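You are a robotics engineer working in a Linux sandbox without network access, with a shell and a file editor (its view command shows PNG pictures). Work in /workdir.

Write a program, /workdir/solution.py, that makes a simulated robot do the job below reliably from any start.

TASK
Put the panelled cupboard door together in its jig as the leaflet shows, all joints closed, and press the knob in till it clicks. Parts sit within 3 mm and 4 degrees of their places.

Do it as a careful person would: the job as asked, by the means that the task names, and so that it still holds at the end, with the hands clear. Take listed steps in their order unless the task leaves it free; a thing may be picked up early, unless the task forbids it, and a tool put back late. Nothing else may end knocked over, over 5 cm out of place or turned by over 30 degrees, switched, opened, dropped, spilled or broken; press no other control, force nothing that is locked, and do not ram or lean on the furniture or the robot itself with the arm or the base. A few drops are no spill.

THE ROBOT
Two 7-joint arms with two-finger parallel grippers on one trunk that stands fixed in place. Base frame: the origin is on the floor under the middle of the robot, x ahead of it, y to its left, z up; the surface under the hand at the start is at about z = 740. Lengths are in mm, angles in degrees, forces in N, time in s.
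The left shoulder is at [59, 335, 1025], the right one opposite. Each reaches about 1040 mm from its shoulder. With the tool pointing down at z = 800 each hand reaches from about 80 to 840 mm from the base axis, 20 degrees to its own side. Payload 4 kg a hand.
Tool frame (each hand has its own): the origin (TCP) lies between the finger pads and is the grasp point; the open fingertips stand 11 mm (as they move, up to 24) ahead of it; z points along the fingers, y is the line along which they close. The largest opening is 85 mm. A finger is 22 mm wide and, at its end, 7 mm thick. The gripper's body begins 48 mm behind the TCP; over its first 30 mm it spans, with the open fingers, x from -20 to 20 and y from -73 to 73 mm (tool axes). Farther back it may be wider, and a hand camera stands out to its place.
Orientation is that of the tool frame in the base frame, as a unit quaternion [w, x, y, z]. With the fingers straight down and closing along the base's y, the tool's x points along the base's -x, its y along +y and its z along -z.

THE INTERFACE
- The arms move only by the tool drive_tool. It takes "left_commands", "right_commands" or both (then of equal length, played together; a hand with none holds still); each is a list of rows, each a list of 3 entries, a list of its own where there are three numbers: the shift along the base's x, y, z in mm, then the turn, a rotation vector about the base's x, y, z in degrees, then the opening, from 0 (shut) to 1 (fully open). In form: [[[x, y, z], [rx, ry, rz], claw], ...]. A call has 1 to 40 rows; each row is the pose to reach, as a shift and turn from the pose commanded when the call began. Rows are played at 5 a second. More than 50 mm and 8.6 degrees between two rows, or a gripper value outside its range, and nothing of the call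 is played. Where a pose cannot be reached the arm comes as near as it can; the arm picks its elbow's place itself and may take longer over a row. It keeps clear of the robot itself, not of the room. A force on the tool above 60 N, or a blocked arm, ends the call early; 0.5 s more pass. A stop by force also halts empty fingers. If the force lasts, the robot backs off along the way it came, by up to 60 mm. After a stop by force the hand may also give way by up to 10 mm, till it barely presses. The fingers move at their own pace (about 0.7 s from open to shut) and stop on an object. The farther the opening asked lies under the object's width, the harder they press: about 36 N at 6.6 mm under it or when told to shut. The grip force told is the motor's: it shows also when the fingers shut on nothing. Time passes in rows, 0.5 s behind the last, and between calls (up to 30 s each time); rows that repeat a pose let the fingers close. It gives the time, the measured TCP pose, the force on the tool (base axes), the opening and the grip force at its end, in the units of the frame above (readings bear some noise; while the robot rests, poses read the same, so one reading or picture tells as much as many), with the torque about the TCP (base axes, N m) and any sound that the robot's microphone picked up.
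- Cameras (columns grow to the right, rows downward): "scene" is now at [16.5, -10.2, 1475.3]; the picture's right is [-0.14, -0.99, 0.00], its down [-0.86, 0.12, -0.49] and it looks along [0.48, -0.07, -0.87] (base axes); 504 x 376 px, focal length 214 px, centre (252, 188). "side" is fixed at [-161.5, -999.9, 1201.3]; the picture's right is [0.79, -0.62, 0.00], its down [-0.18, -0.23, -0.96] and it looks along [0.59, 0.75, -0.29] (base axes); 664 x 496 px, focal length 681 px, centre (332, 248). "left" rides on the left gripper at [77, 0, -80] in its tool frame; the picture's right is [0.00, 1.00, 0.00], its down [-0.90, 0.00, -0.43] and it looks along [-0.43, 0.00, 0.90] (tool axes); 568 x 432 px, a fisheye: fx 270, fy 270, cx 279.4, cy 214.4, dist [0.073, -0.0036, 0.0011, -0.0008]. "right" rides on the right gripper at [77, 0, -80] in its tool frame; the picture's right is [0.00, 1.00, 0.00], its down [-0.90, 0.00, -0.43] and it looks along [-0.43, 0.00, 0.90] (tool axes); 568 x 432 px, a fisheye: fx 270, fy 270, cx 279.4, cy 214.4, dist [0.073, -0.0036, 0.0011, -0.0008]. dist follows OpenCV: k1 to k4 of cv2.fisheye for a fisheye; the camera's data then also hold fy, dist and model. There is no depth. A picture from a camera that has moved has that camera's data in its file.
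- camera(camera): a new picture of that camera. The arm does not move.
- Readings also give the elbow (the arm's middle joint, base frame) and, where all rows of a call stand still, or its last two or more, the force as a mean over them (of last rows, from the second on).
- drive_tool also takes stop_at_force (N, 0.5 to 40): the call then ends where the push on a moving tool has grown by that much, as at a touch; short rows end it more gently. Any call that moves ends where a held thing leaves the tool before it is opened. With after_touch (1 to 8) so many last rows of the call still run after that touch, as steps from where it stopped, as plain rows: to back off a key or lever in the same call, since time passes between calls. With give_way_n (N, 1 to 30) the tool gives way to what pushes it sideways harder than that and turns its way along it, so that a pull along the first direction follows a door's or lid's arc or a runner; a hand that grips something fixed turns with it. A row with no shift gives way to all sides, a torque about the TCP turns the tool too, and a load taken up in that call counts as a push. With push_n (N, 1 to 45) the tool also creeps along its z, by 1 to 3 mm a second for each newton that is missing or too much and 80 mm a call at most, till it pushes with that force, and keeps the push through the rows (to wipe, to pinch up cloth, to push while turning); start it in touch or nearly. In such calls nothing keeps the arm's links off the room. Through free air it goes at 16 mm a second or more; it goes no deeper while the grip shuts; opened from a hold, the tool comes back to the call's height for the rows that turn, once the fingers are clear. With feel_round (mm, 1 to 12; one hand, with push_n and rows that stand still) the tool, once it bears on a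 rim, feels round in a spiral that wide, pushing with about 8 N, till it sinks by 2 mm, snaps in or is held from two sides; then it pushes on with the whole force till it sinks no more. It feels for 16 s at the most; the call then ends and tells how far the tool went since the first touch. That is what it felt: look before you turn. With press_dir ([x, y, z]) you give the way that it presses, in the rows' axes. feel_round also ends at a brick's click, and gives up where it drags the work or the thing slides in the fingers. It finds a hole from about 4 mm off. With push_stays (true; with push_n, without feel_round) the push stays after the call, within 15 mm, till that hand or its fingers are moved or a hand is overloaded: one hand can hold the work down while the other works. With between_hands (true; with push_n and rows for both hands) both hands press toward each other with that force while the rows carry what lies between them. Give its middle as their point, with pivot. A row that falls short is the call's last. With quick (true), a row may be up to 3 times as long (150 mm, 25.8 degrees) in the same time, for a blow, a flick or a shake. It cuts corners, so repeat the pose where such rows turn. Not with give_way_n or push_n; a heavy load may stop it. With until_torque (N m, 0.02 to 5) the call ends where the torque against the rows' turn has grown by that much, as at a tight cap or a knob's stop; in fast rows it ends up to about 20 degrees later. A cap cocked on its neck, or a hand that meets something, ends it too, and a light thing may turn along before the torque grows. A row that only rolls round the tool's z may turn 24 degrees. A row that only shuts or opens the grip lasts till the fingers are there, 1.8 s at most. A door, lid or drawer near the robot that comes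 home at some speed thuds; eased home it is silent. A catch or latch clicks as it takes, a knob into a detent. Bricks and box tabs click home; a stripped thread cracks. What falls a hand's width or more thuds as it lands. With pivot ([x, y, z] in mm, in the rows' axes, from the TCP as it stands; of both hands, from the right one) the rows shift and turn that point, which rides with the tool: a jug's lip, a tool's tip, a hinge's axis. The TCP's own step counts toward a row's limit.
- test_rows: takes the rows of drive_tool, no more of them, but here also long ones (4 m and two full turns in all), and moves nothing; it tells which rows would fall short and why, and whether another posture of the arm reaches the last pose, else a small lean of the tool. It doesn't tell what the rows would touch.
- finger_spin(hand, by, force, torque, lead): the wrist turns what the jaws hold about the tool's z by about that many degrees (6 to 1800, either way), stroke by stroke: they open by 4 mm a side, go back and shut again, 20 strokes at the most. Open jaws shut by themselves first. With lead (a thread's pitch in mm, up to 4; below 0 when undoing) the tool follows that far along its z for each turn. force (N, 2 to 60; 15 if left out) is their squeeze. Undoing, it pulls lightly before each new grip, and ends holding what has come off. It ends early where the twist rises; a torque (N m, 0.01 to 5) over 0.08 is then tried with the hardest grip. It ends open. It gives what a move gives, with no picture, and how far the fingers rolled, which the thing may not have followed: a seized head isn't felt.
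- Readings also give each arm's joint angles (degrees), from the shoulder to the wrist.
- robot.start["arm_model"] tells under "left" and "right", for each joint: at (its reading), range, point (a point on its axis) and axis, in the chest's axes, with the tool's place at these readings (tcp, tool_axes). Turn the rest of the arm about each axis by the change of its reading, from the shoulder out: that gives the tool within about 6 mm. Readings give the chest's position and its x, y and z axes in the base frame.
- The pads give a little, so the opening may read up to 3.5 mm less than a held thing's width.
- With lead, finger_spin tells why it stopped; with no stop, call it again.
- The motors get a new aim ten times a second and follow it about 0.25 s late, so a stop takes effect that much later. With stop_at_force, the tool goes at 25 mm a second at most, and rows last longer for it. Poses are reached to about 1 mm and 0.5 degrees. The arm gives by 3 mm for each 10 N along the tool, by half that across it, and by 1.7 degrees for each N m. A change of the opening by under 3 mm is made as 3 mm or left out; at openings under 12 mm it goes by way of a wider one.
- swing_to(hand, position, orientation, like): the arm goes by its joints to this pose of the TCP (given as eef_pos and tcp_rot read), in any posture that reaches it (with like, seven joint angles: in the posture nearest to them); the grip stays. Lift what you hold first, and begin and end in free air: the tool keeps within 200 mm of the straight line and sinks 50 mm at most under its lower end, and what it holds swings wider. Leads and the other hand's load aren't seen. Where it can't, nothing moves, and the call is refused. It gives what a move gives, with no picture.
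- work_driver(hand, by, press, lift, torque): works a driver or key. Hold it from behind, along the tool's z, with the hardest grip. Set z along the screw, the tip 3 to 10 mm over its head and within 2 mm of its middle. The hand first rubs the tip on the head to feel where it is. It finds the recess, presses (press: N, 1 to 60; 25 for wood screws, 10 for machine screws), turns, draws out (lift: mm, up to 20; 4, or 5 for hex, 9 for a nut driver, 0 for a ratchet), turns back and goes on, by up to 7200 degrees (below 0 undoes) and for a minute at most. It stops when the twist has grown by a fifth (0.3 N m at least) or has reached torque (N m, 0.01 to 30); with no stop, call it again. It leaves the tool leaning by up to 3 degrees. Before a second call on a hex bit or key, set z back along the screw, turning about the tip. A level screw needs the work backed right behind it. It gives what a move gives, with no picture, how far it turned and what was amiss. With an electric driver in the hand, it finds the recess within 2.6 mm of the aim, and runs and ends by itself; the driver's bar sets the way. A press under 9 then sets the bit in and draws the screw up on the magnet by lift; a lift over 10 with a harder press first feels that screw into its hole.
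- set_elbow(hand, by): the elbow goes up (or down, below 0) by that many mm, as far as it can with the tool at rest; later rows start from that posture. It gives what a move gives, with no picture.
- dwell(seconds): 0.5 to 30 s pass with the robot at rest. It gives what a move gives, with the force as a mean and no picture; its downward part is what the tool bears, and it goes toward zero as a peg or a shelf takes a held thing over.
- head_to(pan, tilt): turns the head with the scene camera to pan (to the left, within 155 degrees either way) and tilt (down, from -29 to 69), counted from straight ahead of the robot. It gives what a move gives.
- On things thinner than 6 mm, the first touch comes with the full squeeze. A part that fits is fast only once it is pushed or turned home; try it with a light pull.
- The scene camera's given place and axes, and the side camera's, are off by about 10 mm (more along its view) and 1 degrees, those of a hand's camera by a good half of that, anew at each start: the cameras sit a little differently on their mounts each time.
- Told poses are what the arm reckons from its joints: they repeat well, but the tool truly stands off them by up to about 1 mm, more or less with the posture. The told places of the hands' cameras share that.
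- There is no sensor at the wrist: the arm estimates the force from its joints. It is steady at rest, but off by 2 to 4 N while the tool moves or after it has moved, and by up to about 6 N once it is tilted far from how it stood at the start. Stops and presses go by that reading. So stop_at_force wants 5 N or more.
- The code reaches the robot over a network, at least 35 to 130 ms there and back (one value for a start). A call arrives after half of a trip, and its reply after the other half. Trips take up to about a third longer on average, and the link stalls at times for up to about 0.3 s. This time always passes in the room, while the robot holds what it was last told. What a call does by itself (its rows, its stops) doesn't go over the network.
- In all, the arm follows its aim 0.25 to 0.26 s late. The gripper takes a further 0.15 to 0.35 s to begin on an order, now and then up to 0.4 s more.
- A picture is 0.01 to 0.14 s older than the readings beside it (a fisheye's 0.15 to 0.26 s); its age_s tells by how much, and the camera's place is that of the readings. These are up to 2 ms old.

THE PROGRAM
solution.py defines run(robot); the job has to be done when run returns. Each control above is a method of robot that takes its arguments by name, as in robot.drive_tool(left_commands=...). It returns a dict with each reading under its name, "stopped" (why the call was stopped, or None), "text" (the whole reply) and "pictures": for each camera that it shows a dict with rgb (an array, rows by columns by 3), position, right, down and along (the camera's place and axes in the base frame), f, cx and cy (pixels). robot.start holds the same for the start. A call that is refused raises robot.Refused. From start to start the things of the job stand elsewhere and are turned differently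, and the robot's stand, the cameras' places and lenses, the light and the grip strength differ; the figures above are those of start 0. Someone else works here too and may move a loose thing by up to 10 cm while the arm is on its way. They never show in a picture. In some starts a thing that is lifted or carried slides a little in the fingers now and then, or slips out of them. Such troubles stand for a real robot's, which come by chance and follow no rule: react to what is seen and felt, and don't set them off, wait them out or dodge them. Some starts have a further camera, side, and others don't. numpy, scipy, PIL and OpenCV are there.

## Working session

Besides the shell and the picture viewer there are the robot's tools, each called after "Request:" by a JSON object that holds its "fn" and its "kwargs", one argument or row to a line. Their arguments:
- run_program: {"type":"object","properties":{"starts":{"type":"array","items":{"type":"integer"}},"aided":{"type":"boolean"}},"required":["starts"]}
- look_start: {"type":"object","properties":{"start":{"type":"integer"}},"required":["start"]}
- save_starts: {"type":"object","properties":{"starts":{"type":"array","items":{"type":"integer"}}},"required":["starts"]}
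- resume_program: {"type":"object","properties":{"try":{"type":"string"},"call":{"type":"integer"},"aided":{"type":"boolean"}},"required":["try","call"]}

Start 0 reads:
clock: 0.0
left_eef_pos: [503.5, 205.5, 999.7]
left_tcp_rot: [0.001, -0.001, 1.0, 0.0]
left_contact_force: [0.0, 0.0, 0.0]
left_torque: [0.0, 0.0, 0.0]
left_finger_gap: 85.1
left_finger_force: 0.0
left_joint angles: [-8.8, 27.7, -38.0, 85.3, 17.4, 73.0, 148.9]
left_elbow: [248.0, 366.1, 1398.9]
right_eef_pos: [478.2, -258.6, 1054.0]
right_tcp_rot: [0.0, 0.0, 1.0, 0.0]
right_contact_force: [0.0, 0.0, 0.0]
right_torque: [0.0, 0.0, 0.0]
right_finger_gap: 85.1
right_finger_force: 0.1
right_joint angles: [-34.4, 33.7, -75.5, 84.4, 32.5, 86.6, 139.5]
right_elbow: [243.1, -466.9, 1378.0]
chest position: [-0.1, 0.2, 1024.9]
chest axes: [[1.0, 0.0004, 0.0], [-0.0004, 1.0, 0.0], [0.0, 0.0, 1.0]]
head pan, tilt: [-8.0, 60.8]
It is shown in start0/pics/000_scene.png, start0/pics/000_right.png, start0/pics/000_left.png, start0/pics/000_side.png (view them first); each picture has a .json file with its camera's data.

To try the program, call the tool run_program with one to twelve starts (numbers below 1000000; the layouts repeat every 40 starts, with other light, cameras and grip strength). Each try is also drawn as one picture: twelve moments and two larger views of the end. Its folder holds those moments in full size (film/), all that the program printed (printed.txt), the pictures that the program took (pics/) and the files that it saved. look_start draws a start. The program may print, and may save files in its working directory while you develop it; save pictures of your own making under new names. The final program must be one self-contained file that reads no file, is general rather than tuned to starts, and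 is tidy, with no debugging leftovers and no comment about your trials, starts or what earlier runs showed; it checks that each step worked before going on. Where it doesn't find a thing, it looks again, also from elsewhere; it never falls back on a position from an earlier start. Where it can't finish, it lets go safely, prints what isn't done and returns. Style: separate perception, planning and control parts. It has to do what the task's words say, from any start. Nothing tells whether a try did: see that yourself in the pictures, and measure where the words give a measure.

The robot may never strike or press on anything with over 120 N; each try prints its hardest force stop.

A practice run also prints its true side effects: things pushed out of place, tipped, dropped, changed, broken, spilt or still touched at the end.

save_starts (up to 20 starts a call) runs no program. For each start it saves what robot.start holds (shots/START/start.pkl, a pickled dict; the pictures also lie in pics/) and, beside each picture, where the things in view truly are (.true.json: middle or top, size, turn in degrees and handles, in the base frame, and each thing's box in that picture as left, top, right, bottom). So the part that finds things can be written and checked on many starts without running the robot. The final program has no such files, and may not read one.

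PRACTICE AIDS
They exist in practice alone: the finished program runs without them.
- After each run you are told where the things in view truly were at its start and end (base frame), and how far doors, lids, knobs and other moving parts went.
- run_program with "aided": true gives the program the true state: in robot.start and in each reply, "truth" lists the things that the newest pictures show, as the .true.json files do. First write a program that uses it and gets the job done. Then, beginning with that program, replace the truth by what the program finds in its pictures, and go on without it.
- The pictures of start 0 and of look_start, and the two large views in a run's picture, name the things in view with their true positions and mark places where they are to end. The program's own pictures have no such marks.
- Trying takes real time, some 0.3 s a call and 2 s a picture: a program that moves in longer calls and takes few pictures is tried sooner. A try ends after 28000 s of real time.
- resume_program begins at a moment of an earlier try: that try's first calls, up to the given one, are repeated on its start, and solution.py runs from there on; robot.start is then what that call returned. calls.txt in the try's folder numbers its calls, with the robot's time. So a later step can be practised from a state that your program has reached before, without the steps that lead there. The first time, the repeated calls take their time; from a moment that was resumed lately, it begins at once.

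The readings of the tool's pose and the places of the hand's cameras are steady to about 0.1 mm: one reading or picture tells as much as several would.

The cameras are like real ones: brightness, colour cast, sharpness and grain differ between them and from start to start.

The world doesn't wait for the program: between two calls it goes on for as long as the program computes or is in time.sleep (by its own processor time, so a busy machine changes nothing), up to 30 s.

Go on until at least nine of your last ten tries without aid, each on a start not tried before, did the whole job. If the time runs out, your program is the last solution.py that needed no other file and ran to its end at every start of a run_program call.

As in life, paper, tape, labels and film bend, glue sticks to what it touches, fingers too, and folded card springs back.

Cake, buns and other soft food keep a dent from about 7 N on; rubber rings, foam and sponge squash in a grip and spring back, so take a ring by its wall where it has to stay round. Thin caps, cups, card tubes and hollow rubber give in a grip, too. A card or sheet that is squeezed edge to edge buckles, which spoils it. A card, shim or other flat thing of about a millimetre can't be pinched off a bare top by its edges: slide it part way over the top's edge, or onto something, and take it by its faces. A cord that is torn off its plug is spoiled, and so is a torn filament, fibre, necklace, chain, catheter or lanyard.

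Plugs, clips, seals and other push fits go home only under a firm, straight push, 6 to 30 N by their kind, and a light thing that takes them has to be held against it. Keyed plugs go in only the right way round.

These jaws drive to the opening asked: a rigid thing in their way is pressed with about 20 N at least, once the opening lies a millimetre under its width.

```bash
cd /workdir; ls -laR . | head -60; cat start0/pics/*.json; nproc; free -g; python3 -c "import cv2, scipy, numpy; print(cv2.__version__, scipy.__version__, numpy.__version__)"
```

```text
.:
total 16
drwxr-xr-x  4 agent agent 4096 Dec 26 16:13 .
drwxr-xr-x 22 root  root  4096 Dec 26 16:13 ..
drwxr-xr-x  2 agent agent 4096 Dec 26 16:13 pics
drwxr-xr-x  3 agent agent 4096 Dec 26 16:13 start0

./pics:
total 8
drwxr-xr-x 2 agent agent 4096 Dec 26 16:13 .
drwxr-xr-x 4 agent agent 4096 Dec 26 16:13 ..

./start0:
total 12
drwxr-xr-x 3 agent agent 4096 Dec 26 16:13 .
drwxr-xr-x 4 agent agent 4096 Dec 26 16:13 ..
drwxr-xr-x 2 agent agent 4096 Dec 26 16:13 pics

./start0/pics:
total 1512
drwxr-xr-x 2 agent agent   4096 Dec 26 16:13 .
drwxr-xr-x 3 agent agent   4096 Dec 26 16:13 ..
-rw-r--r-- 1 agent agent    270 Jan  1  1970 000_left.json
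-rw-r--r-- 1 agent agent 349240 Jan  1  1970 000_left.png
-rw-r--r-- 1 agent agent    271 Jan  1  1970 000_right.json
-rw-r--r-- 1 agent agent 360610 Jan  1  1970 000_right.png
-rw-r--r-- 1 agent agent    196 Jan  1  1970 000_scene.json
-rw-r--r-- 1 agent agent 299278 Jan  1  1970 000_scene.png
-rw-r--r-- 1 agent agent    196 Jan  1  1970 000_side.json
-rw-r--r-- 1 agent agent 503677 Jan  1  1970 000_side.png
{"position": [425.6, 205.4, 1079.7], "right": [-0.0007, 1.0, -0.0001], "down": [0.9027, 0.0006, 0.4301], "along": [0.4301, 0.0002, -0.9027], "f": 270.0, "cx": 279.4, "cy": 214.4, "fy": 270.0, "dist": [0.073, -0.0036, 0.0011, -0.0008], "model": "fisheye", "age_s": 0.178}{"position": [401.3, -258.3, 1133.5], "right": [0.0013, 1.0, 0.0006], "down": [0.9029, -0.0014, 0.4298], "along": [0.4298, -0.0001, -0.9029], "f": 270.0, "cx": 279.4, "cy": 214.4, "fy": 270.0, "dist": [0.073, -0.0036, 0.0011, -0.0008], "model": "fisheye", "age_s": 0.238}{"position": [16.5, -10.2, 1475.3], "right": [-0.1385, -0.9904, 0.0], "down": [-0.8641, 0.1208, -0.4886], "along": [0.4839, -0.0677, -0.8725], "f": 213.6, "cx": 252.0, "cy": 188.0, "age_s": 0.035}{"position": [-161.5, -999.9, 1201.3], "right": [0.7854, -0.619, 0.0], "down": [-0.1808, -0.2294, -0.9564], "along": [0.592, 0.7512, -0.2921], "f": 681.4, "cx": 332.0, "cy": 248.0, "age_s": 0.086}2
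               total        used        free      shared  buff/cache   available
Mem:               3           0           3           0           0           3
Swap:              0           0           0
4.12.0 1.16.1 2.3.5
```

View /workdir/start0/pics/000_scene.png

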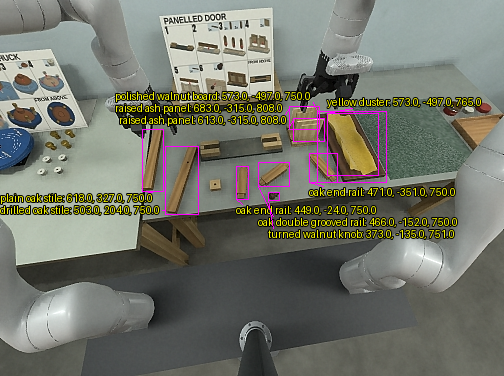

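View /workdir/start0/pics/000_right.png

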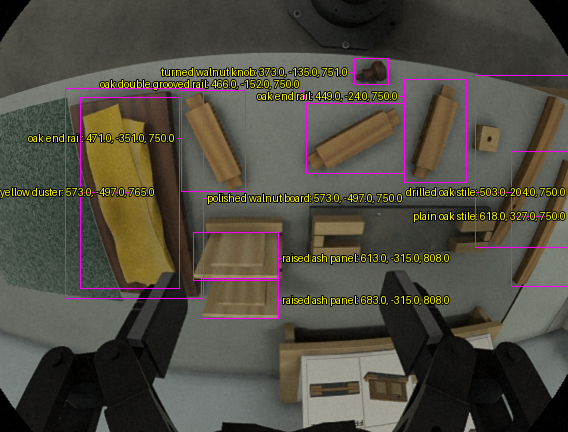

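View /workdir/start0/pics/000_left.png

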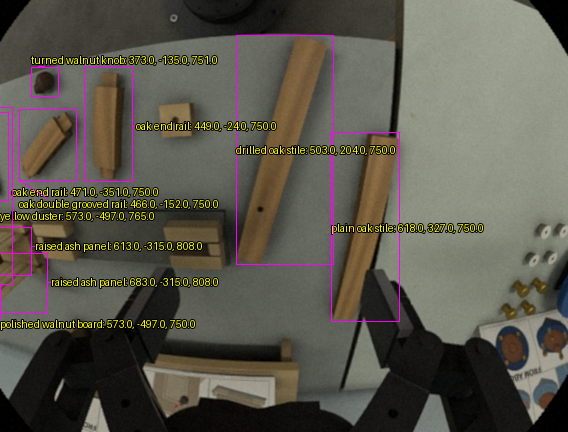

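View /workdir/start0/pics/000_side.png

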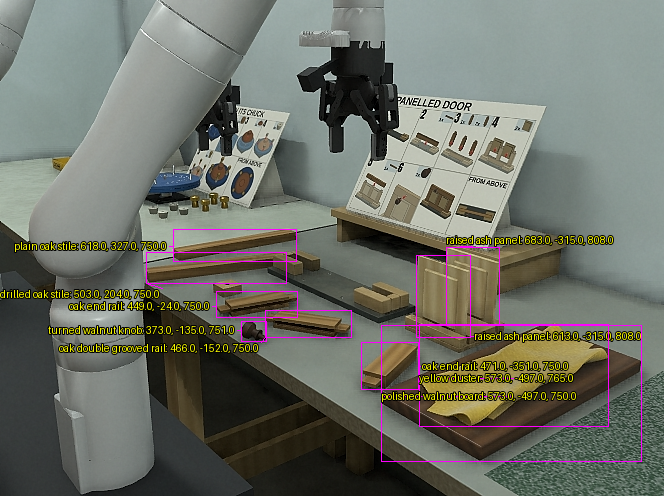

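Request:
{"fn": "save_starts", "kwargs": {
  "starts": [0,1,2,3,4,5,6,7,8,9,10,11,12,13,14,15,16,17,18,19]
}}

```text
shots/0: start.pkl, pics/000_scene.true.json, pics/000_right.true.json, pics/000_left.true.json, pics/000_side.true.json
shots/1: start.pkl, pics/000_scene.true.json, pics/000_right.true.json, pics/000_left.true.json, pics/000_side.true.json
shots/2: start.pkl, pics/000_scene.true.json, pics/000_right.true.json, pics/000_left.true.json, pics/000_side.true.json
shots/3: start.pkl, pics/000_scene.true.json, pics/000_right.true.json, pics/000_left.true.json, pics/000_side.true.json
shots/4: start.pkl, pics/000_scene.true.json, pics/000_right.true.json, pics/000_left.true.json, pics/000_side.true.json
shots/5: start.pkl, pics/000_scene.true.json, pics/000_right.true.json, pics/000_left.true.json, pics/000_side.true.json
shots/6: start.pkl, pics/000_scene.true.json, pics/000_right.true.json, pics/000_left.true.json, pics/000_side.true.json
shots/7: start.pkl, pics/000_scene.true.json, pics/000_right.true.json, pics/000_left.true.json, pics/000_side.true.json
shots/8: start.pkl, pics/000_scene.true.json, pics/000_right.true.json, pics/000_left.true.json, pics/000_side.true.json
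shots/9: start.pkl, pics/000_scene.true.json, pics/000_right.true.json, pics/000_left.true.json, pics/000_side.true.json
shots/10: start.pkl, pics/000_scene.true.json, pics/000_right.true.json, pics/000_left.true.json, pics/000_side.true.json
shots/11: start.pkl, pics/000_scene.true.json, pics/000_right.true.json, pics/000_left.true.json, pics/000_side.true.json
shots/12: start.pkl, pics/000_scene.true.json, pics/000_right.true.json, pics/000_left.true.json, pics/000_side.true.json
shots/13: start.pkl, pics/000_scene.true.json, pics/000_right.true.json, pics/000_left.true.json, pics/000_side.true.json
shots/14: start.pkl, pics/000_scene.true.json, pics/000_right.true.json, pics/000_left.true.json, pics/000_side.true.json
shots/15: start.pkl, pics/000_scene.true.json, pics/000_right.true.json, pics/000_left.true.json, pics/000_side.true.json
shots/16: start.pkl, pics/000_scene.true.json, pics/000_right.true.json, pics/000_left.true.json, pics/000_side.true.json
shots/17: start.pkl, pics/000_scene.true.json, pics/000_right.true.json, pics/000_left.true.json, pics/000_side.true.json
shots/18: start.pkl, pics/000_scene.true.json, pics/000_right.true.json, pics/000_left.true.json, pics/000_side.true.json
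shots/19: start.pkl, pics/000_scene.true.json, pics/000_right.true.json, pics/000_left.true.json, pics/000_side.true.json
```

Request:
{"fn": "look_start", "kwargs": {
  "start": 1
}}

```text
clock: 0.0
left_eef_pos: [436.4, 142.2, 1051.3]
left_tcp_rot: [-0.001, 0.001, 1.0, 0.001]
left_contact_force: [0.0, 0.0, 0.0]
left_torque: [0.0, 0.0, 0.0]
left_finger_gap: 85.3
left_finger_force: 0.1
left_joint angles: [-1.1, 20.0, -39.0, 85.8, 12.7, 78.7, 141.4]
left_elbow: [200.1, 340.0, 1420.8]
right_eef_pos: [423.6, -180.2, 1071.1]
right_tcp_rot: [0.0, 0.001, 1.0, 0.001]
right_contact_force: [0.0, 0.0, 0.0]
right_torque: [0.0, 0.0, 0.0]
right_finger_gap: 85.3
right_finger_force: 0.1
right_joint angles: [-18.5, 19.2, -56.3, 87.6, 16.0, 81.7, 141.3]
right_elbow: [183.7, -380.0, 1423.9]
chest position: [-0.0, 0.0, 1024.8]
chest axes: [[1.0, 0.0, 0.0], [0.0, 1.0, 0.0], [0.0, 0.0, 1.0]]
head pan, tilt: [6.9, 54.7]
pictures: runs/002_start1/pics/000_scene.png, runs/002_start1/pics/000_right.png, runs/002_start1/pics/000_left.png, runs/002_start1/pics/000_side.png
```

```bash
cd /workdir; cat shots/0/pics/000_scene.true.json; echo; python3 -c "
import pickle
d=pickle.load(open('shots/0/start.pkl','rb'))
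for k,v in d.items():
    if k=='pictures':
        for c,p in v.items(): print(c,{a:(b if a!='rgb' else b.shape) for a,b in p.items()})
    else: print(k,':',v)
"; ls shots/0/pics
```

```text
{"time_s": 0.0, "things": [{"name": "plain oak stile", "centre": [618.0, 327.0, 750.0], "size": [300.0, 36.0, 20.0], "yaw": -4.0, "tilt": 0, "foot_top_z": [740.0, 760.0], "box": [142, 129, 163, 191]}, {"name": "drilled oak stile", "centre": [503.0, 204.0, 750.0], "size": [300.0, 36.0, 20.0], "yaw": -16.0, "tilt": 0, "foot_top_z": [740.0, 760.0], "box": [165, 146, 198, 214]}, {"name": "oak end rail", "centre": [449.0, -24.0, 750.0], "size": [36.0, 146.0, 20.0], "yaw": -102.0, "tilt": 0, "foot_top_z": [740.0, 760.0], "box": [236, 166, 248, 199]}, {"name": "oak end rail", "centre": [471.0, -351.0, 750.0], "size": [36.0, 146.0, 20.0], "yaw": 112.0, "tilt": 0, "foot_top_z": [740.0, 760.0], "box": [309, 153, 337, 182]}, {"name": "oak double grooved rail", "centre": [466.0, -152.0, 750.0], "size": [36.0, 146.0, 20.0], "yaw": -149.0, "tilt": 0, "foot_top_z": [740.0, 760.0], "box": [258, 162, 289, 186]}, {"name": "raised ash panel", "centre": [613.0, -315.0, 808.0], "size": [106.0, 121.0, 14.0], "yaw": -90.0, "tilt": 90, "foot_top_z": [748.0, 869.0], "box": [293, 118, 324, 141]}, {"name": "raised ash panel", "centre": [683.0, -315.0, 808.0], "size": [106.0, 121.0, 14.0], "yaw": -90.0, "tilt": 90, "foot_top_z": [748.0, 869.0], "box": [289, 106, 319, 129]}, {"name": "turned walnut knob", "centre": [373.0, -135.0, 751.0], "size": [29.0, 29.0, 42.0], "yaw": -102.0, "tilt": 76, "foot_top_z": [730.0, 773.0], "box": [268, 192, 279, 200]}, {"name": "yellow duster", "centre": [573.0, -497.0, 765.0], "corners": [[433.0, -444.0, 772.0], [414.0, -549.0, 761.0], [712.0, -551.0, 763.0], [735.0, -450.0,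 764.0]], "top_z": 780.0, "own_corners": [[450.0, -554.0, 761.0], [402.0, -488.0, 761.0], [698.0, -437.0, 774.0], [745.0, -509.0, 761.0]], "lies_open": 0.37, "box": [327, 113, 378, 175]}, {"name": "polished walnut board", "centre": [573.0, -497.0, 750.0], "size": [170.0, 360.0, 20.0], "yaw": -90.0, "tilt": 0, "foot_top_z": [740.0, 760.0], "box": [317, 111, 386, 182]}]}
stopped : None
text : clock: 0.0
left_eef_pos: [503.5, 205.5, 999.7]
left_tcp_rot: [0.001, -0.001, 1.0, 0.0]
left_contact_force: [0.0, 0.0, 0.0]
left_torque: [0.0, 0.0, 0.0]
left_finger_gap: 85.1
left_finger_force: 0.0
left_joint angles: [-8.8, 27.7, -38.0, 85.3, 17.4, 73.0, 148.9]
left_elbow: [248.0, 366.1, 1398.9]
right_eef_pos: [478.2, -258.6, 1054.0]
right_tcp_rot: [0.0, 0.0, 1.0, 0.0]
right_contact_force: [0.0, 0.0, 0.0]
right_torque: [0.0, 0.0, 0.0]
right_finger_gap: 85.1
right_finger_force: 0.1
right_joint angles: [-34.4, 33.7, -75.5, 84.4, 32.5, 86.6, 139.5]
right_elbow: [243.1, -466.9, 1378.0]
chest position: [-0.1, 0.2, 1024.9]
chest axes: [[1.0, 0.0004, 0.0], [-0.0004, 1.0, 0.0], [0.0, 0.0, 1.0]]
head pan, tilt: [-8.0, 60.8]
clock : 0.0
left_eef_pos : [503.5, 205.5, 999.7]
left_tcp_rot : [0.001, -0.001, 1.0, 0.0]
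left_contact_force : [0.0, 0.0, 0.0]
left_torque : [0.0, 0.0, 0.0]
left_finger_gap : 85.1
left_finger_force : 0.0
left_joint angles : [-8.8, 27.7, -38.0, 85.3, 17.4, 73.0, 148.9]
left_elbow : [248.0, 366.1, 1398.9]
right_eef_pos : [478.2, -258.6, 1054.0]
right_tcp_rot : [0.0, 0.0, 1.0, 0.0]
right_contact_force : [0.0, 0.0, 0.0]
right_torque : [0.0, 0.0, 0.0]
right_finger_gap : 85.1
right_finger_force : 0.1
right_joint angles : [-34.4, 33.7, -75.5, 84.4, 32.5, 86.6, 139.5]
right_elbow : [243.1, -466.9, 1378.0]
chest position : [-0.1, 0.2, 1024.9]
chest axes : [[1.0, 0.0004, 0.0], [-0.0004, 1.0, 0.0], [0.0, 0.0, 1.0]]
head pan, tilt : [-8.0, 60.8]
scene {'position': array([  16.5,  -10.2, 1475.3]), 'right': array([-0.1385, -0.9904,  0.    ]), 'down': array([-0.8641,  0.1208, -0.4886]), 'along': array([ 0.4839, -0.0677, -0.8725]), 'f': 213.6, 'cx': 252.0, 'cy': 188.0, 'age_s': 0.035, 'rgb': (376, 504, 3)}
right {'position': array([ 401.3, -258.3, 1133.5]), 'right': array([1.3e-03, 1.0e+00, 6.0e-04]), 'down': array([ 0.9029, -0.0014,  0.4298]), 'along': array([ 4.298e-01, -1.000e-04, -9.029e-01]), 'f': 270.0, 'cx': 279.4, 'cy': 214.4, 'fy': 270.0, 'dist': array([ 0.073 , -0.0036,  0.0011, -0.0008]), 'model': 'fisheye', 'age_s': 0.238, 'rgb': (432, 568, 3)}
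left {'position': array([ 425.6,  205.4, 1079.7]), 'right': array([-7.e-04,  1.e+00, -1.e-04]), 'down': array([9.027e-01, 6.000e-04, 4.301e-01]), 'along': array([ 4.301e-01,  2.000e-04, -9.027e-01]), 'f': 270.0, 'cx': 279.4, 'cy': 214.4, 'fy': 270.0, 'dist': array([ 0.073 , -0.0036,  0.0011, -0.0008]), 'model': 'fisheye', 'age_s': 0.178, 'rgb': (432, 568, 3)}
side {'position': array([-161.5, -999.9, 1201.3]), 'right': array([ 0.7854, -0.619 ,  0.    ]), 'down': array([-0.1808, -0.2294, -0.9564]), 'along': array([ 0.592 ,  0.7512, -0.2921]), 'f': 681.4, 'cx': 332.0, 'cy': 248.0, 'age_s': 0.086, 'rgb': (496, 664, 3)}
arm_model : {'left': {'at': [-8.84, 27.66, -37.98, 85.31, 17.41, 72.95, 148.87], 'range': [[-175.0, 175.0], [-126.0, 126.0], [-175.0, 175.0], [2.0, 145.0], [-175.0, 175.0], [-117.0, 117.0], [-175.0, 175.0]], 'point': [[60.0, 330.0, -128.4], [59.2, 335.3, 0.0], [154.7, 356.6, 186.3], [248.5, 366.1, 374.5], [416.6, 257.8, 315.4], [503.3, 205.4, 284.4], [503.4, 205.3, 117.0]], 'axis': [[0.0, 0.0, -1.0], [-0.1536, 0.9881, 0.0], [0.4587, 0.0713, 0.8857], [0.4174, 0.8627, -0.2856], [0.8193, -0.4932, -0.2924], [0.5159, 0.8566, 0.0005], [0.001, 0.0, -1.0]], 'slides': [False, False, False, False, False, False, False], 'tcp': [503.6, 205.3, -25.1], 'tool_axes': [[-1.0, -0.0012, -0.001], [-0.0012, 1.0, 0.0], [0.001, 0.0, -1.0]]}, 'right': {'at': [-34.37, 33.67, -75.47, 84.45, 32.51, 86.63, 139.52], 'range': [[-175.0, 175.0], [-126.0, 126.0], [-175.0, 175.0], [2.0, 145.0], [-175.0, 175.0], [-117.0, 117.0], [-175.0, 175.0]], 'point': [[60.0, -330.0, -128.4], [57.0, -334.4, 0.0], [149.6, -405.5, 175.1], [242.6, -467.2, 353.6], [397.6, -327.9, 345.0], [477.9, -259.2, 338.8], [477.9, -258.9, 171.4]], 'axis': [[0.0, 0.0, 1.0], [0.5645, 0.8254, 0.0], [-0.4576, 0.3129, -0.8323],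 [-0.5234, 0.6619, 0.5366], [-0.7597, -0.6477, 0.0579], [-0.6488, 0.761, 0.0], [-0.0007, -0.0007, 1.0]], 'slides': [False, False, False, False, False, False, False], 'tcp': [478.1, -258.9, 29.3], 'tool_axes': [[-1.0, 0.0004, -0.0007], [0.0004, 1.0, 0.0007], [0.0007, 0.0007, -1.0]]}}
000_left.json
000_left.png
000_left.true.json
000_right.json
000_right.png
000_right.true.json
000_scene.json
000_scene.png
000_scene.true.json
000_side.json
000_side.png
000_side.true.json
```

View /workdir/runs/002_start1/pics/000_scene.png

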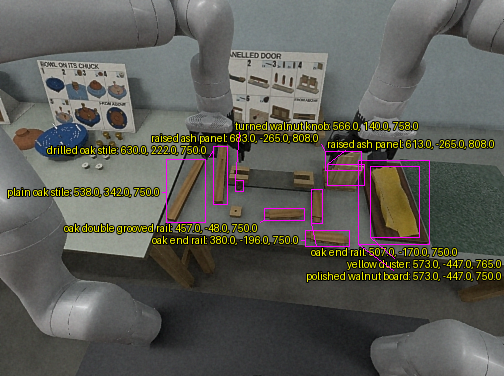

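View /workdir/runs/002_start1/pics/000_side.png

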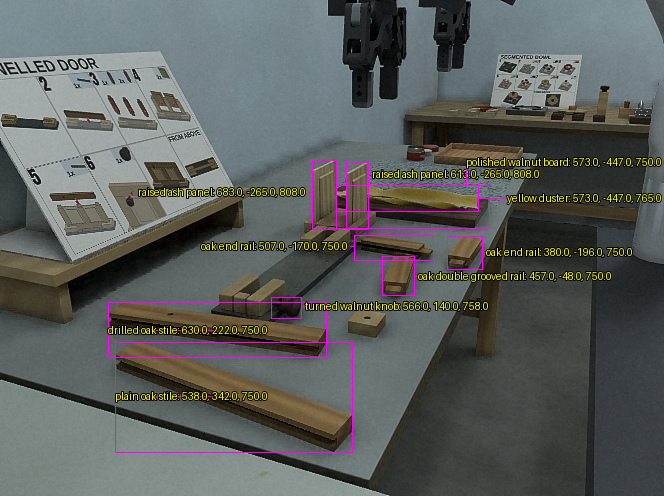

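```bash
cd /workdir; cat > /tmp/tr.py <<'E'
import json,glob,sys,pickle
for s in range(int(sys.argv[1]),int(sys.argv[2])):
    th={}
    for f in glob.glob(f'shots/{s}/pics/*.true.json'):
        for t in json.load(open(f))['things']:
            th[(t['name'],tuple(t['centre']))]=t
    d=pickle.load(open(f'shots/{s}/start.pkl','rb'))
    print('start',s,list(d['pictures']),d['left_eef_pos'],d['right_eef_pos'],d['chest position'],d['head pan, tilt'])
    for k in sorted(th):
        t=th[k]; print('   ',t['name'],t['centre'],t.get('size'),t.get('yaw'),t.get('tilt'),t.get('foot_top_z'))
E
python3 /tmp/tr.py 0 20
python3 -c "
from PIL import Image
im=Image.open('shots/0/pics/000_side.png').crop((320,80,580,260)).resize((1300,900),Image.LANCZOS); im.save('/tmp/a.png')
im=Image.open('shots/1/pics/000_side.png').crop((0,40,260,280)).resize((1300,1200),Image.LANCZOS); im.save('/tmp/b.png')
"
```

```text
start 0 ['scene', 'right', 'left', 'side'] [503.5, 205.5, 999.7] [478.2, -258.6, 1054.0] [-0.1, 0.2, 1024.9] [-8.0, 60.8]
    drilled oak stile [503.0, 204.0, 750.0] [300.0, 36.0, 20.0] -16.0 0 [740.0, 760.0]
    oak double grooved rail [466.0, -152.0, 750.0] [36.0, 146.0, 20.0] -149.0 0 [740.0, 760.0]
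    oak end rail [449.0, -24.0, 750.0] [36.0, 146.0, 20.0] -102.0 0 [740.0, 760.0]
    oak end rail [471.0, -351.0, 750.0] [36.0, 146.0, 20.0] 112.0 0 [740.0, 760.0]
    plain oak stile [618.0, 327.0, 750.0] [300.0, 36.0, 20.0] -4.0 0 [740.0, 760.0]
    polished walnut board [573.0, -497.0, 750.0] [170.0, 360.0, 20.0] -90.0 0 [740.0, 760.0]
    raised ash panel [613.0, -315.0, 808.0] [106.0, 121.0, 14.0] -90.0 90 [748.0, 869.0]
    raised ash panel [683.0, -315.0, 808.0] [106.0, 121.0, 14.0] -90.0 90 [748.0, 869.0]
    turned walnut knob [373.0, -135.0, 751.0] [29.0, 29.0, 42.0] -102.0 76 [730.0, 773.0]
    yellow duster [573.0, -497.0, 765.0] None None None None
start 1 ['scene', 'right', 'left', 'side'] [436.4, 142.2, 1051.3] [423.6, -180.2, 1071.1] [-0.0, 0.0, 1024.8] [6.9, 54.7]
    drilled oak stile [630.0, 222.0, 750.0] [300.0, 36.0, 20.0] 7.0 0 [740.0, 760.0]
    oak double grooved rail [457.0, -48.0, 750.0] [36.0, 146.0, 20.0] 9.0 0 [740.0, 760.0]
    oak end rail [380.0, -196.0, 750.0] [36.0, 146.0, 20.0] 178.0 0 [740.0, 760.0]
    oak end rail [507.0, -170.0, 750.0] [36.0, 146.0, 20.0] 86.0 0 [740.0, 760.0]
    plain oak stile [538.0, 342.0, 750.0] [300.0, 36.0, 20.0] -7.0 0 [740.0, 760.0]
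    polished walnut board [573.0, -447.0, 750.0] [170.0, 360.0, 20.0] -90.0 0 [740.0, 760.0]
    raised ash panel [613.0, -265.0, 808.0] [106.0, 121.0, 14.0] -90.0 90 [748.0, 869.0]
    raised ash panel [683.0, -265.0, 808.0] [106.0, 121.0, 14.0] -90.0 90 [748.0, 869.0]
    turned walnut knob [566.0, 140.0, 758.0] [29.0, 29.0, 42.0] -119.0 112 [735.0, 782.0]
    yellow duster [573.0, -447.0, 765.0] None None None None
start 2 ['scene', 'right', 'left', 'side'] [452.5, 77.8, 1044.1] [546.2, -415.1, 1042.6] [0.0, -0.2, 1024.9] [-14.3, 53.0]
    drilled oak stile [598.0, 146.0, 750.0] [300.0, 36.0, 20.0] -2.0 0 [740.0, 760.0]
    oak double grooved rail [497.0, -324.0, 750.0] [36.0, 146.0, 20.0] 55.0 0 [740.0, 760.0]
    oak end rail [442.0, -427.0, 750.0] [36.0, 146.0, 20.0] -91.0 0 [740.0, 760.0]
    oak end rail [450.0, -142.0, 750.0] [36.0, 146.0, 20.0] 95.0 0 [740.0, 760.0]
    plain oak stile [677.0, 223.0, 750.0] [300.0, 36.0, 20.0] -5.0 0 [740.0, 760.0]
    polished walnut board [573.0, -547.0, 750.0] [170.0, 360.0, 20.0] -90.0 0 [740.0, 760.0]
    raised ash panel [613.0, -365.0, 808.0] [106.0, 121.0, 14.0] -90.0 90 [748.0, 869.0]
    raised ash panel [683.0, -365.0, 808.0] [106.0, 121.0, 14.0] -90.0 90 [748.0, 869.0]
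    turned walnut knob [397.0, -43.0, 751.0] [29.0, 29.0, 42.0] 121.0 76 [730.0, 773.0]
    yellow duster [573.0, -547.0, 765.0] None None None None
start 3 ['scene', 'right', 'left', 'side'] [506.8, 194.5, 1037.4] [495.7, -223.7, 1011.6] [-0.2, -0.1, 1024.8] [-2.8, 55.7]
    drilled oak stile [498.0, 214.0, 750.0] [300.0, 36.0, 20.0] -171.0 0 [740.0, 760.0]
    leaflet [875.0, 14.0, 953.0] [420.0, 193.0, 265.0] -90.0 0 [820.0, 1085.0]
    oak double grooved rail [381.0, -200.0, 750.0] [36.0, 146.0, 20.0] -11.0 0 [740.0, 760.0]
    oak end rail [436.0, -336.0, 750.0] [36.0, 146.0, 20.0] -96.0 0 [740.0, 760.0]
    oak end rail [474.0, -95.0, 750.0] [36.0, 146.0, 20.0] -172.0 0 [740.0, 760.0]
    plain oak stile [547.0, 347.0, 750.0] [300.0, 36.0, 20.0] 158.0 0 [740.0, 760.0]
    polished walnut board [523.0, -497.0, 750.0] [170.0, 360.0, 20.0] -90.0 0 [740.0, 760.0]
    raised ash panel [563.0, -315.0, 808.0] [106.0, 121.0, 14.0] -90.0 90 [748.0, 869.0]
    raised ash panel [633.0, -315.0, 808.0] [106.0, 121.0, 14.0] -90.0 90 [748.0, 869.0]
    turned walnut knob [366.0, -14.0, 751.0] [29.0, 29.0, 42.0] -158.0 76 [730.0, 773.0]
    yellow duster [523.0, -497.0, 765.0] None None None None
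start 4 ['scene', 'right', 'left', 'side'] [499.1, 213.2, 1028.2] [484.1, -247.6, 1078.2] [-0.1, 0.0, 1024.8] [3.4, 49.3]
    drilled oak stile [734.0, 242.0, 750.0] [300.0, 36.0, 20.0] -3.0 0 [740.0, 760.0]
    oak double grooved rail [569.0, -148.0, 750.0] [36.0, 146.0, 20.0] 36.0 0 [740.0, 760.0]
    oak end rail [546.0, 35.0, 750.0] [36.0, 146.0, 20.0] 131.0 0 [740.0, 760.0]
    oak end rail [581.0, -295.0, 750.0] [36.0, 146.0, 20.0] -82.0 0 [740.0, 760.0]
    plain oak stile [695.0, 339.0, 750.0] [300.0, 36.0, 20.0] -7.0 0 [740.0, 760.0]
    polished walnut board [673.0, -447.0, 750.0] [170.0, 360.0, 20.0] -90.0 0 [740.0, 760.0]
    raised ash panel [713.0, -265.0, 808.0] [106.0, 121.0, 14.0] -90.0 90 [748.0, 869.0]
    raised ash panel [783.0, -265.0, 808.0] [106.0, 121.0, 14.0] -90.0 90 [748.0, 869.0]
    turned walnut knob [525.0, 250.0, 751.0] [29.0, 29.0, 42.0] 171.0 76 [730.0, 773.0]
    yellow duster [673.0, -447.0, 765.0] None None None None
start 5 ['scene', 'right', 'left', 'side'] [509.2, 188.4, 1051.1] [507.2, -368.6, 1007.4] [0.2, 0.1, 1024.8] [-5.0, 53.0]
    drilled oak stile [602.0, 221.0, 750.0] [300.0, 36.0, 20.0] -177.0 0 [740.0, 760.0]
    oak double grooved rail [454.0, -112.0, 750.0] [36.0, 146.0, 20.0] -132.0 0 [740.0, 760.0]
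    oak end rail [461.0, -234.0, 750.0] [36.0, 146.0, 20.0] 70.0 0 [740.0, 760.0]
    oak end rail [489.0, -329.0, 750.0] [36.0, 146.0, 20.0] -102.0 0 [740.0, 760.0]
    plain oak stile [634.0, 306.0, 750.0] [300.0, 36.0, 20.0] -174.0 0 [740.0, 760.0]
    polished walnut board [573.0, -497.0, 750.0] [170.0, 360.0, 20.0] -90.0 0 [740.0, 760.0]
    raised ash panel [613.0, -315.0, 808.0] [106.0, 121.0, 14.0] -90.0 90 [748.0, 869.0]
    raised ash panel [683.0, -315.0, 808.0] [106.0, 121.0, 14.0] -90.0 90 [748.0, 869.0]
    turned walnut knob [437.0, 118.0, 751.0] [29.0, 29.0, 42.0] -56.0 76 [730.0, 773.0]
    yellow duster [573.0, -497.0, 765.0] None None None None
start 6 ['scene', 'right', 'left', 'side'] [508.9, 191.2, 1034.7] [425.3, -174.4, 1079.8] [-0.1, 0.0, 1024.8] [0.1, 51.6]
    drilled oak stile [575.0, 198.0, 750.0] [300.0, 36.0, 20.0] 176.0 0 [740.0, 760.0]
    oak double grooved rail [497.0, -70.0, 750.0] [36.0, 146.0, 20.0] 174.0 0 [740.0, 760.0]
    oak end rail [518.0, -240.0, 750.0] [36.0, 146.0, 20.0] 7.0 0 [740.0, 760.0]
    oak end rail [828.0, -105.0, 750.0] [36.0, 146.0, 20.0] -176.0 0 [740.0, 760.0]
    plain oak stile [569.0, 285.0, 750.0] [300.0, 36.0, 20.0] -1.0 0 [740.0, 760.0]
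    raised ash panel [663.0, -315.0, 808.0] [106.0, 121.0, 14.0] -90.0 90 [748.0, 869.0]
    raised ash panel [733.0, -315.0, 808.0] [106.0, 121.0, 14.0] -90.0 90 [748.0, 869.0]
    turned walnut knob [582.0, -68.0, 751.0] [29.0, 29.0, 42.0] -67.0 76 [730.0, 773.0]
start 7 ['scene', 'right', 'left', 'side'] [500.9, 211.5, 1052.1] [505.7, -197.0, 1054.3] [-0.1, 0.0, 1024.7] [-0.3, 53.6]
    drilled oak stile [582.0, 184.0, 750.0] [300.0, 36.0, 20.0] 178.0 0 [740.0, 760.0]
    oak double grooved rail [446.0, -123.0, 750.0] [36.0, 146.0, 20.0] 55.0 0 [740.0, 760.0]
    oak end rail [541.0, -302.0, 750.0] [36.0, 146.0, 20.0] -178.0 0 [740.0, 760.0]
    oak end rail [773.0, -62.0, 750.0] [36.0, 146.0, 20.0] -11.0 0 [740.0, 760.0]
    plain oak stile [612.0, 334.0, 750.0] [300.0, 36.0, 20.0] 159.0 0 [740.0, 760.0]
    polished walnut board [573.0, -497.0, 750.0] [170.0, 360.0, 20.0] -90.0 0 [740.0, 760.0]
    raised ash panel [613.0, -315.0, 808.0] [106.0, 121.0, 14.0] -90.0 90 [748.0, 869.0]
    raised ash panel [683.0, -315.0, 808.0] [106.0, 121.0, 14.0] -90.0 90 [748.0, 869.0]
    turned walnut knob [551.0, 55.0, 751.0] [29.0, 29.0, 42.0] 71.0 76 [730.0, 773.0]
    yellow duster [573.0, -497.0, 765.0] None None None None
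start 8 ['scene', 'right', 'left', 'side'] [520.5, 350.0, 994.7] [441.0, -130.7, 1058.3] [0.1, -0.0, 1025.0] [2.2, 50.5]
    drilled oak stile [587.0, 280.0, 750.0] [300.0, 36.0, 20.0] -3.0 0 [740.0, 760.0]
    oak double grooved rail [505.0, 49.0, 750.0] [36.0, 146.0, 20.0] 167.0 0 [740.0, 760.0]
    oak end rail [533.0, -222.0, 750.0] [36.0, 146.0, 20.0] 106.0 0 [740.0, 760.0]
    oak end rail [815.0, 89.0, 750.0] [36.0, 146.0, 20.0] 5.0 0 [740.0, 760.0]
    plain oak stile [640.0, 387.0, 750.0] [300.0, 36.0, 20.0] -11.0 0 [740.0, 760.0]
    polished walnut board [623.0, -397.0, 750.0] [170.0, 360.0, 20.0] -90.0 0 [740.0, 760.0]
    raised ash panel [663.0, -215.0, 808.0] [106.0, 121.0, 14.0] -90.0 90 [748.0, 869.0]
    raised ash panel [733.0, -215.0, 808.0] [106.0, 121.0, 14.0] -90.0 90 [748.0, 869.0]
    turned walnut knob [594.0, -72.0, 751.0] [29.0, 29.0, 42.0] -170.0 76 [726.0, 776.0]
    yellow duster [623.0, -397.0, 765.0] None None None None
start 9 ['scene', 'right', 'left', 'side'] [518.8, 159.9, 1032.2] [471.4, -270.9, 1017.2] [0.0, -0.0, 1024.9] [9.6, 48.0]
    drilled oak stile [596.0, 196.0, 750.0] [300.0, 36.0, 20.0] -179.0 0 [740.0, 760.0]
    oak double grooved rail [796.0, -145.0, 750.0] [36.0, 146.0, 20.0] 21.0 0 [740.0, 760.0]
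    oak end rail [446.0, -278.0, 750.0] [36.0, 146.0, 20.0] -118.0 0 [740.0, 760.0]
    oak end rail [472.0, -115.0, 750.0] [36.0, 146.0, 20.0] 40.0 0 [740.0, 760.0]
    plain oak stile [634.0, 310.0, 750.0] [300.0, 36.0, 20.0] 21.0 0 [740.0, 760.0]
    polished walnut board [573.0, -497.0, 750.0] [170.0, 360.0, 20.0] -90.0 0 [740.0, 760.0]
    raised ash panel [613.0, -315.0, 808.0] [106.0, 121.0, 14.0] -90.0 90 [748.0, 869.0]
    raised ash panel [683.0, -315.0, 808.0] [106.0, 121.0, 14.0] -90.0 90 [748.0, 869.0]
    turned walnut knob [677.0, -2.0, 751.0] [29.0, 29.0, 42.0] 31.0 76 [730.0, 773.0]
    yellow duster [573.0, -497.0, 765.0] None None None None
start 10 ['scene', 'right', 'left', 'side'] [535.3, 92.0, 1010.6] [465.7, -279.1, 1036.0] [-0.0, -0.2, 1024.8] [0.4, 54.2]
    drilled oak stile [558.0, 137.0, 750.0] [300.0, 36.0, 20.0] -6.0 0 [740.0, 760.0]
    leaflet [937.0, -60.0, 953.0] [420.0, 193.0, 265.0] -90.0 0 [820.0, 1085.0]
    oak double grooved rail [779.0, -101.0, 750.0] [36.0, 146.0, 20.0] 1.0 0 [740.0, 760.0]
    oak end rail [460.0, -178.0, 750.0] [36.0, 146.0, 20.0] 118.0 0 [740.0, 760.0]
    oak end rail [524.0, -338.0, 750.0] [36.0, 146.0, 20.0] 3.0 0 [740.0, 760.0]
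    plain oak stile [500.0, 260.0, 750.0] [300.0, 36.0, 20.0] 22.0 0 [740.0, 760.0]
    polished walnut board [573.0, -547.0, 750.0] [170.0, 360.0, 20.0] -90.0 0 [740.0, 760.0]
    raised ash panel [613.0, -365.0, 808.0] [106.0, 121.0, 14.0] -90.0 90 [748.0, 869.0]
    raised ash panel [683.0, -365.0, 808.0] [106.0, 121.0, 14.0] -90.0 90 [748.0, 869.0]
    turned walnut knob [492.0, -58.0, 751.0] [29.0, 29.0, 42.0] 149.0 76 [730.0, 773.0]
    yellow duster [573.0, -547.0, 765.0] None None None None
start 11 ['scene', 'right', 'left', 'side'] [433.6, 152.4, 1071.9] [466.2, -279.5, 1030.4] [0.1, -0.2, 1024.9] [-2.7, 54.4]
    drilled oak stile [565.0, 223.0, 750.0] [300.0, 36.0, 20.0] 177.0 0 [740.0, 760.0]
    oak double grooved rail [448.0, -227.0, 750.0] [36.0, 146.0, 20.0] -93.0 0 [740.0, 760.0]
    oak end rail [430.0, -299.0, 750.0] [36.0, 146.0, 20.0] -100.0 0 [740.0, 760.0]
    oak end rail [431.0, -99.0, 750.0] [36.0, 146.0, 20.0] 173.0 0 [740.0, 760.0]
    plain oak stile [567.0, 331.0, 750.0] [300.0, 36.0, 20.0] -8.0 0 [740.0, 760.0]
    polished walnut board [523.0, -447.0, 750.0] [170.0, 360.0, 20.0] -90.0 0 [740.0, 760.0]
    raised ash panel [563.0, -265.0, 808.0] [106.0, 121.0, 14.0] -90.0 90 [748.0, 869.0]
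    raised ash panel [633.0, -265.0, 808.0] [106.0, 121.0, 14.0] -90.0 90 [748.0, 869.0]
    turned walnut knob [636.0, 4.0, 751.0] [29.0, 29.0, 42.0] -93.0 76 [730.0, 773.0]
    yellow duster [523.0, -447.0, 765.0] None None None None
start 12 ['scene', 'right', 'left', 'side'] [492.8, 229.1, 1019.7] [484.2, -247.7, 999.8] [-0.0, -0.0, 1024.8] [-0.2, 56.1]
    drilled oak stile [538.0, 239.0, 750.0] [300.0, 36.0, 20.0] -24.0 0 [740.0, 760.0]
    leaflet [887.0, 40.0, 953.0] [420.0, 193.0, 265.0] -90.0 0 [820.0, 1085.0]
    oak double grooved rail [425.0, -188.0, 750.0] [36.0, 146.0, 20.0] -104.0 0 [740.0, 760.0]
    oak end rail [377.0, -32.0, 750.0] [36.0, 146.0, 20.0] 146.0 0 [740.0, 760.0]
    oak end rail [433.0, -301.0, 750.0] [36.0, 146.0, 20.0] -91.0 0 [740.0, 760.0]
    plain oak stile [523.0, 378.0, 750.0] [300.0, 36.0, 20.0] -9.0 0 [740.0, 760.0]
    polished walnut board [523.0, -447.0, 750.0] [170.0, 360.0, 20.0] -90.0 0 [740.0, 760.0]
    raised ash panel [563.0, -265.0, 808.0] [106.0, 121.0, 14.0] -90.0 90 [748.0, 869.0]
    raised ash panel [633.0, -265.0, 808.0] [106.0, 121.0, 14.0] -90.0 90 [748.0, 869.0]
    turned walnut knob [713.0, -10.0, 751.0] [29.0, 29.0, 42.0] 114.0 76 [730.0, 773.0]
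    yellow duster [523.0, -447.0, 765.0] None None None None
start 13 ['scene', 'right', 'left', 'side'] [519.2, 160.2, 1021.0] [511.4, -295.5, 1009.6] [-0.1, -0.1, 1024.9] [4.0, 53.3]
    drilled oak stile [808.0, 174.0, 750.0] [300.0, 36.0, 20.0] 169.0 0 [740.0, 760.0]
    oak double grooved rail [554.0, -267.0, 750.0] [36.0, 146.0, 20.0] -88.0 0 [740.0, 760.0]
    oak end rail [570.0, -207.0, 750.0] [36.0, 146.0, 20.0] 95.0 0 [740.0, 760.0]
    oak end rail [573.0, -335.0, 750.0] [36.0, 146.0, 20.0] -87.0 0 [740.0, 760.0]
    plain oak stile [650.0, 293.0, 750.0] [300.0, 36.0, 20.0] 178.0 0 [740.0, 760.0]
    polished walnut board [673.0, -497.0, 750.0] [170.0, 360.0, 20.0] -90.0 0 [740.0, 760.0]
    raised ash panel [713.0, -315.0, 808.0] [106.0, 121.0, 14.0] -90.0 90 [748.0, 869.0]
    raised ash panel [783.0, -315.0, 808.0] [106.0, 121.0, 14.0] -90.0 90 [748.0, 869.0]
    turned walnut knob [623.0, -94.0, 751.0] [29.0, 29.0, 42.0] -115.0 76 [730.0, 773.0]
    yellow duster [673.0, -497.0, 765.0] None None None None
start 14 ['scene', 'right', 'left', 'side'] [491.3, 233.2, 1034.4] [476.9, -260.7, 1003.6] [-0.1, -0.1, 1024.8] [-1.0, 49.3]
    drilled oak stile [680.0, 253.0, 750.0] [300.0, 36.0, 20.0] -5.0 0 [740.0, 760.0]
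    oak double grooved rail [516.0, -196.0, 750.0] [36.0, 146.0, 20.0] -73.0 0 [740.0, 760.0]
    oak end rail [528.0, -63.0, 750.0] [36.0, 146.0, 20.0] -70.0 0 [740.0, 760.0]
    oak end rail [844.0, -285.0, 750.0] [36.0, 146.0, 20.0] -175.0 0 [740.0, 760.0]
    plain oak stile [641.0, 339.0, 750.0] [300.0, 36.0, 20.0] -5.0 0 [740.0, 760.0]
    polished walnut board [623.0, -447.0, 750.0] [170.0, 360.0, 20.0] -90.0 0 [740.0, 760.0]
    raised ash panel [663.0, -265.0, 808.0] [106.0, 121.0, 14.0] -90.0 90 [748.0, 869.0]
    raised ash panel [733.0, -265.0, 808.0] [106.0, 121.0, 14.0] -90.0 90 [748.0, 869.0]
    turned walnut knob [735.0, -27.0, 751.0] [29.0, 29.0, 42.0] 168.0 76 [730.0, 773.0]
    yellow duster [623.0, -447.0, 765.0] None None None None
start 15 ['scene', 'right', 'left', 'side'] [422.3, 181.0, 1075.0] [480.0, -255.2, 1065.4] [0.0, -0.0, 1024.6] [11.9, 43.4]
    drilled oak stile [577.0, 256.0, 750.0] [300.0, 36.0, 20.0] -9.0 0 [740.0, 760.0]
    oak double grooved rail [468.0, -100.0, 750.0] [36.0, 146.0, 20.0] -177.0 0 [740.0, 760.0]
    oak end rail [526.0, -294.0, 750.0] [36.0, 146.0, 20.0] -72.0 0 [740.0, 760.0]
    oak end rail [551.0, -64.0, 750.0] [36.0, 146.0, 20.0] 175.0 0 [740.0, 760.0]
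    plain oak stile [608.0, 372.0, 750.0] [300.0, 36.0, 20.0] 16.0 0 [740.0, 760.0]
    polished walnut board [623.0, -447.0, 750.0] [170.0, 360.0, 20.0] -90.0 0 [740.0, 760.0]
    raised ash panel [663.0, -265.0, 808.0] [106.0, 121.0, 14.0] -90.0 90 [748.0, 869.0]
    raised ash panel [733.0, -265.0, 808.0] [106.0, 121.0, 14.0] -90.0 90 [748.0, 869.0]
    turned walnut knob [605.0, 66.0, 751.0] [29.0, 29.0, 42.0] -136.0 76 [726.0, 776.0]
    yellow duster [623.0, -447.0, 765.0] None None None None
start 16 ['scene', 'right', 'left', 'side'] [431.3, 160.2, 1096.4] [504.5, -202.4, 1015.6] [-0.0, 0.1, 1024.7] [0.0, 49.0]
    drilled oak stile [752.0, 232.0, 750.0] [300.0, 36.0, 20.0] 168.0 0 [740.0, 760.0]
    oak double grooved rail [588.0, -205.0, 750.0] [36.0, 146.0, 20.0] -82.0 0 [740.0, 760.0]
    oak end rail [567.0, -308.0, 750.0] [36.0, 146.0, 20.0] -79.0 0 [740.0, 760.0]
    oak end rail [580.0, -103.0, 750.0] [36.0, 146.0, 20.0] -95.0 0 [740.0, 760.0]
    plain oak stile [680.0, 387.0, 750.0] [300.0, 36.0, 20.0] -176.0 0 [740.0, 760.0]
    polished walnut board [673.0, -447.0, 750.0] [170.0, 360.0, 20.0] -90.0 0 [740.0, 760.0]
    raised ash panel [713.0, -265.0, 808.0] [106.0, 121.0, 14.0] -90.0 90 [748.0, 869.0]
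    raised ash panel [783.0, -265.0, 808.0] [106.0, 121.0, 14.0] -90.0 90 [748.0, 869.0]
    turned walnut knob [536.0, 32.0, 751.0] [29.0, 29.0, 42.0] 153.0 76 [730.0, 773.0]
    yellow duster [673.0, -447.0, 765.0] None None None None
start 17 ['scene', 'right', 'left', 'side'] [436.7, 144.8, 1084.1] [496.7, -341.9, 1037.8] [-0.1, -0.0, 1024.8] [-9.2, 54.4]
    drilled oak stile [612.0, 132.0, 750.0] [300.0, 36.0, 20.0] -5.0 0 [740.0, 760.0]
    oak double grooved rail [412.0, -268.0, 750.0] [36.0, 146.0, 20.0] -18.0 0 [740.0, 760.0]
    oak end rail [380.0, -9.0, 750.0] [36.0, 146.0, 20.0] -173.0 0 [740.0, 760.0]
    oak end rail [501.0, -249.0, 750.0] [36.0, 146.0, 20.0] 6.0 0 [740.0, 760.0]
    plain oak stile [559.0, 247.0, 750.0] [300.0, 36.0, 20.0] -175.0 0 [740.0, 760.0]
    polished walnut board [573.0, -547.0, 750.0] [170.0, 360.0, 20.0] -90.0 0 [740.0, 760.0]
    raised ash panel [613.0, -365.0, 808.0] [106.0, 121.0, 14.0] -90.0 90 [748.0, 869.0]
    raised ash panel [683.0, -365.0, 808.0] [106.0, 121.0, 14.0] -90.0 90 [748.0, 869.0]
    turned walnut knob [764.0, -63.0, 751.0] [29.0, 29.0, 42.0] 16.0 76 [730.0, 773.0]
    yellow duster [573.0, -547.0, 765.0] None None None None
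start 18 ['scene', 'right', 'left', 'side'] [514.3, 175.1, 1004.8] [525.8, -345.2, 1005.3] [0.2, -0.1, 1024.8] [5.4, 66.9]
    drilled oak stile [582.0, 242.0, 750.0] [300.0, 36.0, 20.0] 174.0 0 [740.0, 760.0]
    leaflet [880.0, 40.0, 953.0] [420.0, 193.0, 265.0] -90.0 0 [820.0, 1085.0]
    oak double grooved rail [427.0, -222.0, 750.0] [36.0, 146.0, 20.0] -84.0 0 [740.0, 760.0]
    oak end rail [410.0, -298.0, 750.0] [36.0, 146.0, 20.0] -102.0 0 [740.0, 760.0]
    oak end rail [419.0, -74.0, 750.0] [36.0, 146.0, 20.0] 52.0 0 [740.0, 760.0]
    plain oak stile [499.0, 324.0, 750.0] [300.0, 36.0, 20.0] 6.0 0 [740.0, 760.0]
    polished walnut board [523.0, -447.0, 750.0] [170.0, 360.0, 20.0] -90.0 0 [740.0, 760.0]
    raised ash panel [563.0, -265.0, 808.0] [106.0, 121.0, 14.0] -90.0 90 [748.0, 869.0]
    raised ash panel [633.0, -265.0, 808.0] [106.0, 121.0, 14.0] -90.0 90 [748.0, 869.0]
    turned walnut knob [509.0, 76.0, 751.0] [29.0, 29.0, 42.0] -103.0 76 [730.0, 773.0]
    yellow duster [523.0, -447.0, 765.0] None None None None
start 19 ['scene', 'right', 'left', 'side'] [427.9, 167.1, 1057.8] [496.4, -221.3, 994.6] [-0.1, -0.1, 1024.8] [-1.8, 52.1]
    drilled oak stile [627.0, 273.0, 750.0] [300.0, 36.0, 20.0] 9.0 0 [740.0, 760.0]
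    oak double grooved rail [763.0, -97.0, 750.0] [36.0, 146.0, 20.0] -33.0 0 [740.0, 760.0]
    oak end rail [451.0, -292.0, 750.0] [36.0, 146.0, 20.0] -108.0 0 [740.0, 760.0]
    oak end rail [456.0, -98.0, 750.0] [36.0, 146.0, 20.0] 49.0 0 [740.0, 760.0]
    plain oak stile [704.0, 387.0, 750.0] [300.0, 36.0, 20.0] 5.0 0 [740.0, 760.0]
    polished walnut board [573.0, -447.0, 750.0] [170.0, 360.0, 20.0] -90.0 0 [740.0, 760.0]
    raised ash panel [613.0, -265.0, 808.0] [106.0, 121.0, 14.0] -90.0 90 [748.0, 869.0]
    raised ash panel [683.0, -265.0, 808.0] [106.0, 121.0, 14.0] -90.0 90 [748.0, 869.0]
    turned walnut knob [421.0, 53.0, 751.0] [29.0, 29.0, 42.0] -54.0 76 [730.0, 773.0]
    yellow duster [573.0, -447.0, 765.0] None None None None
```

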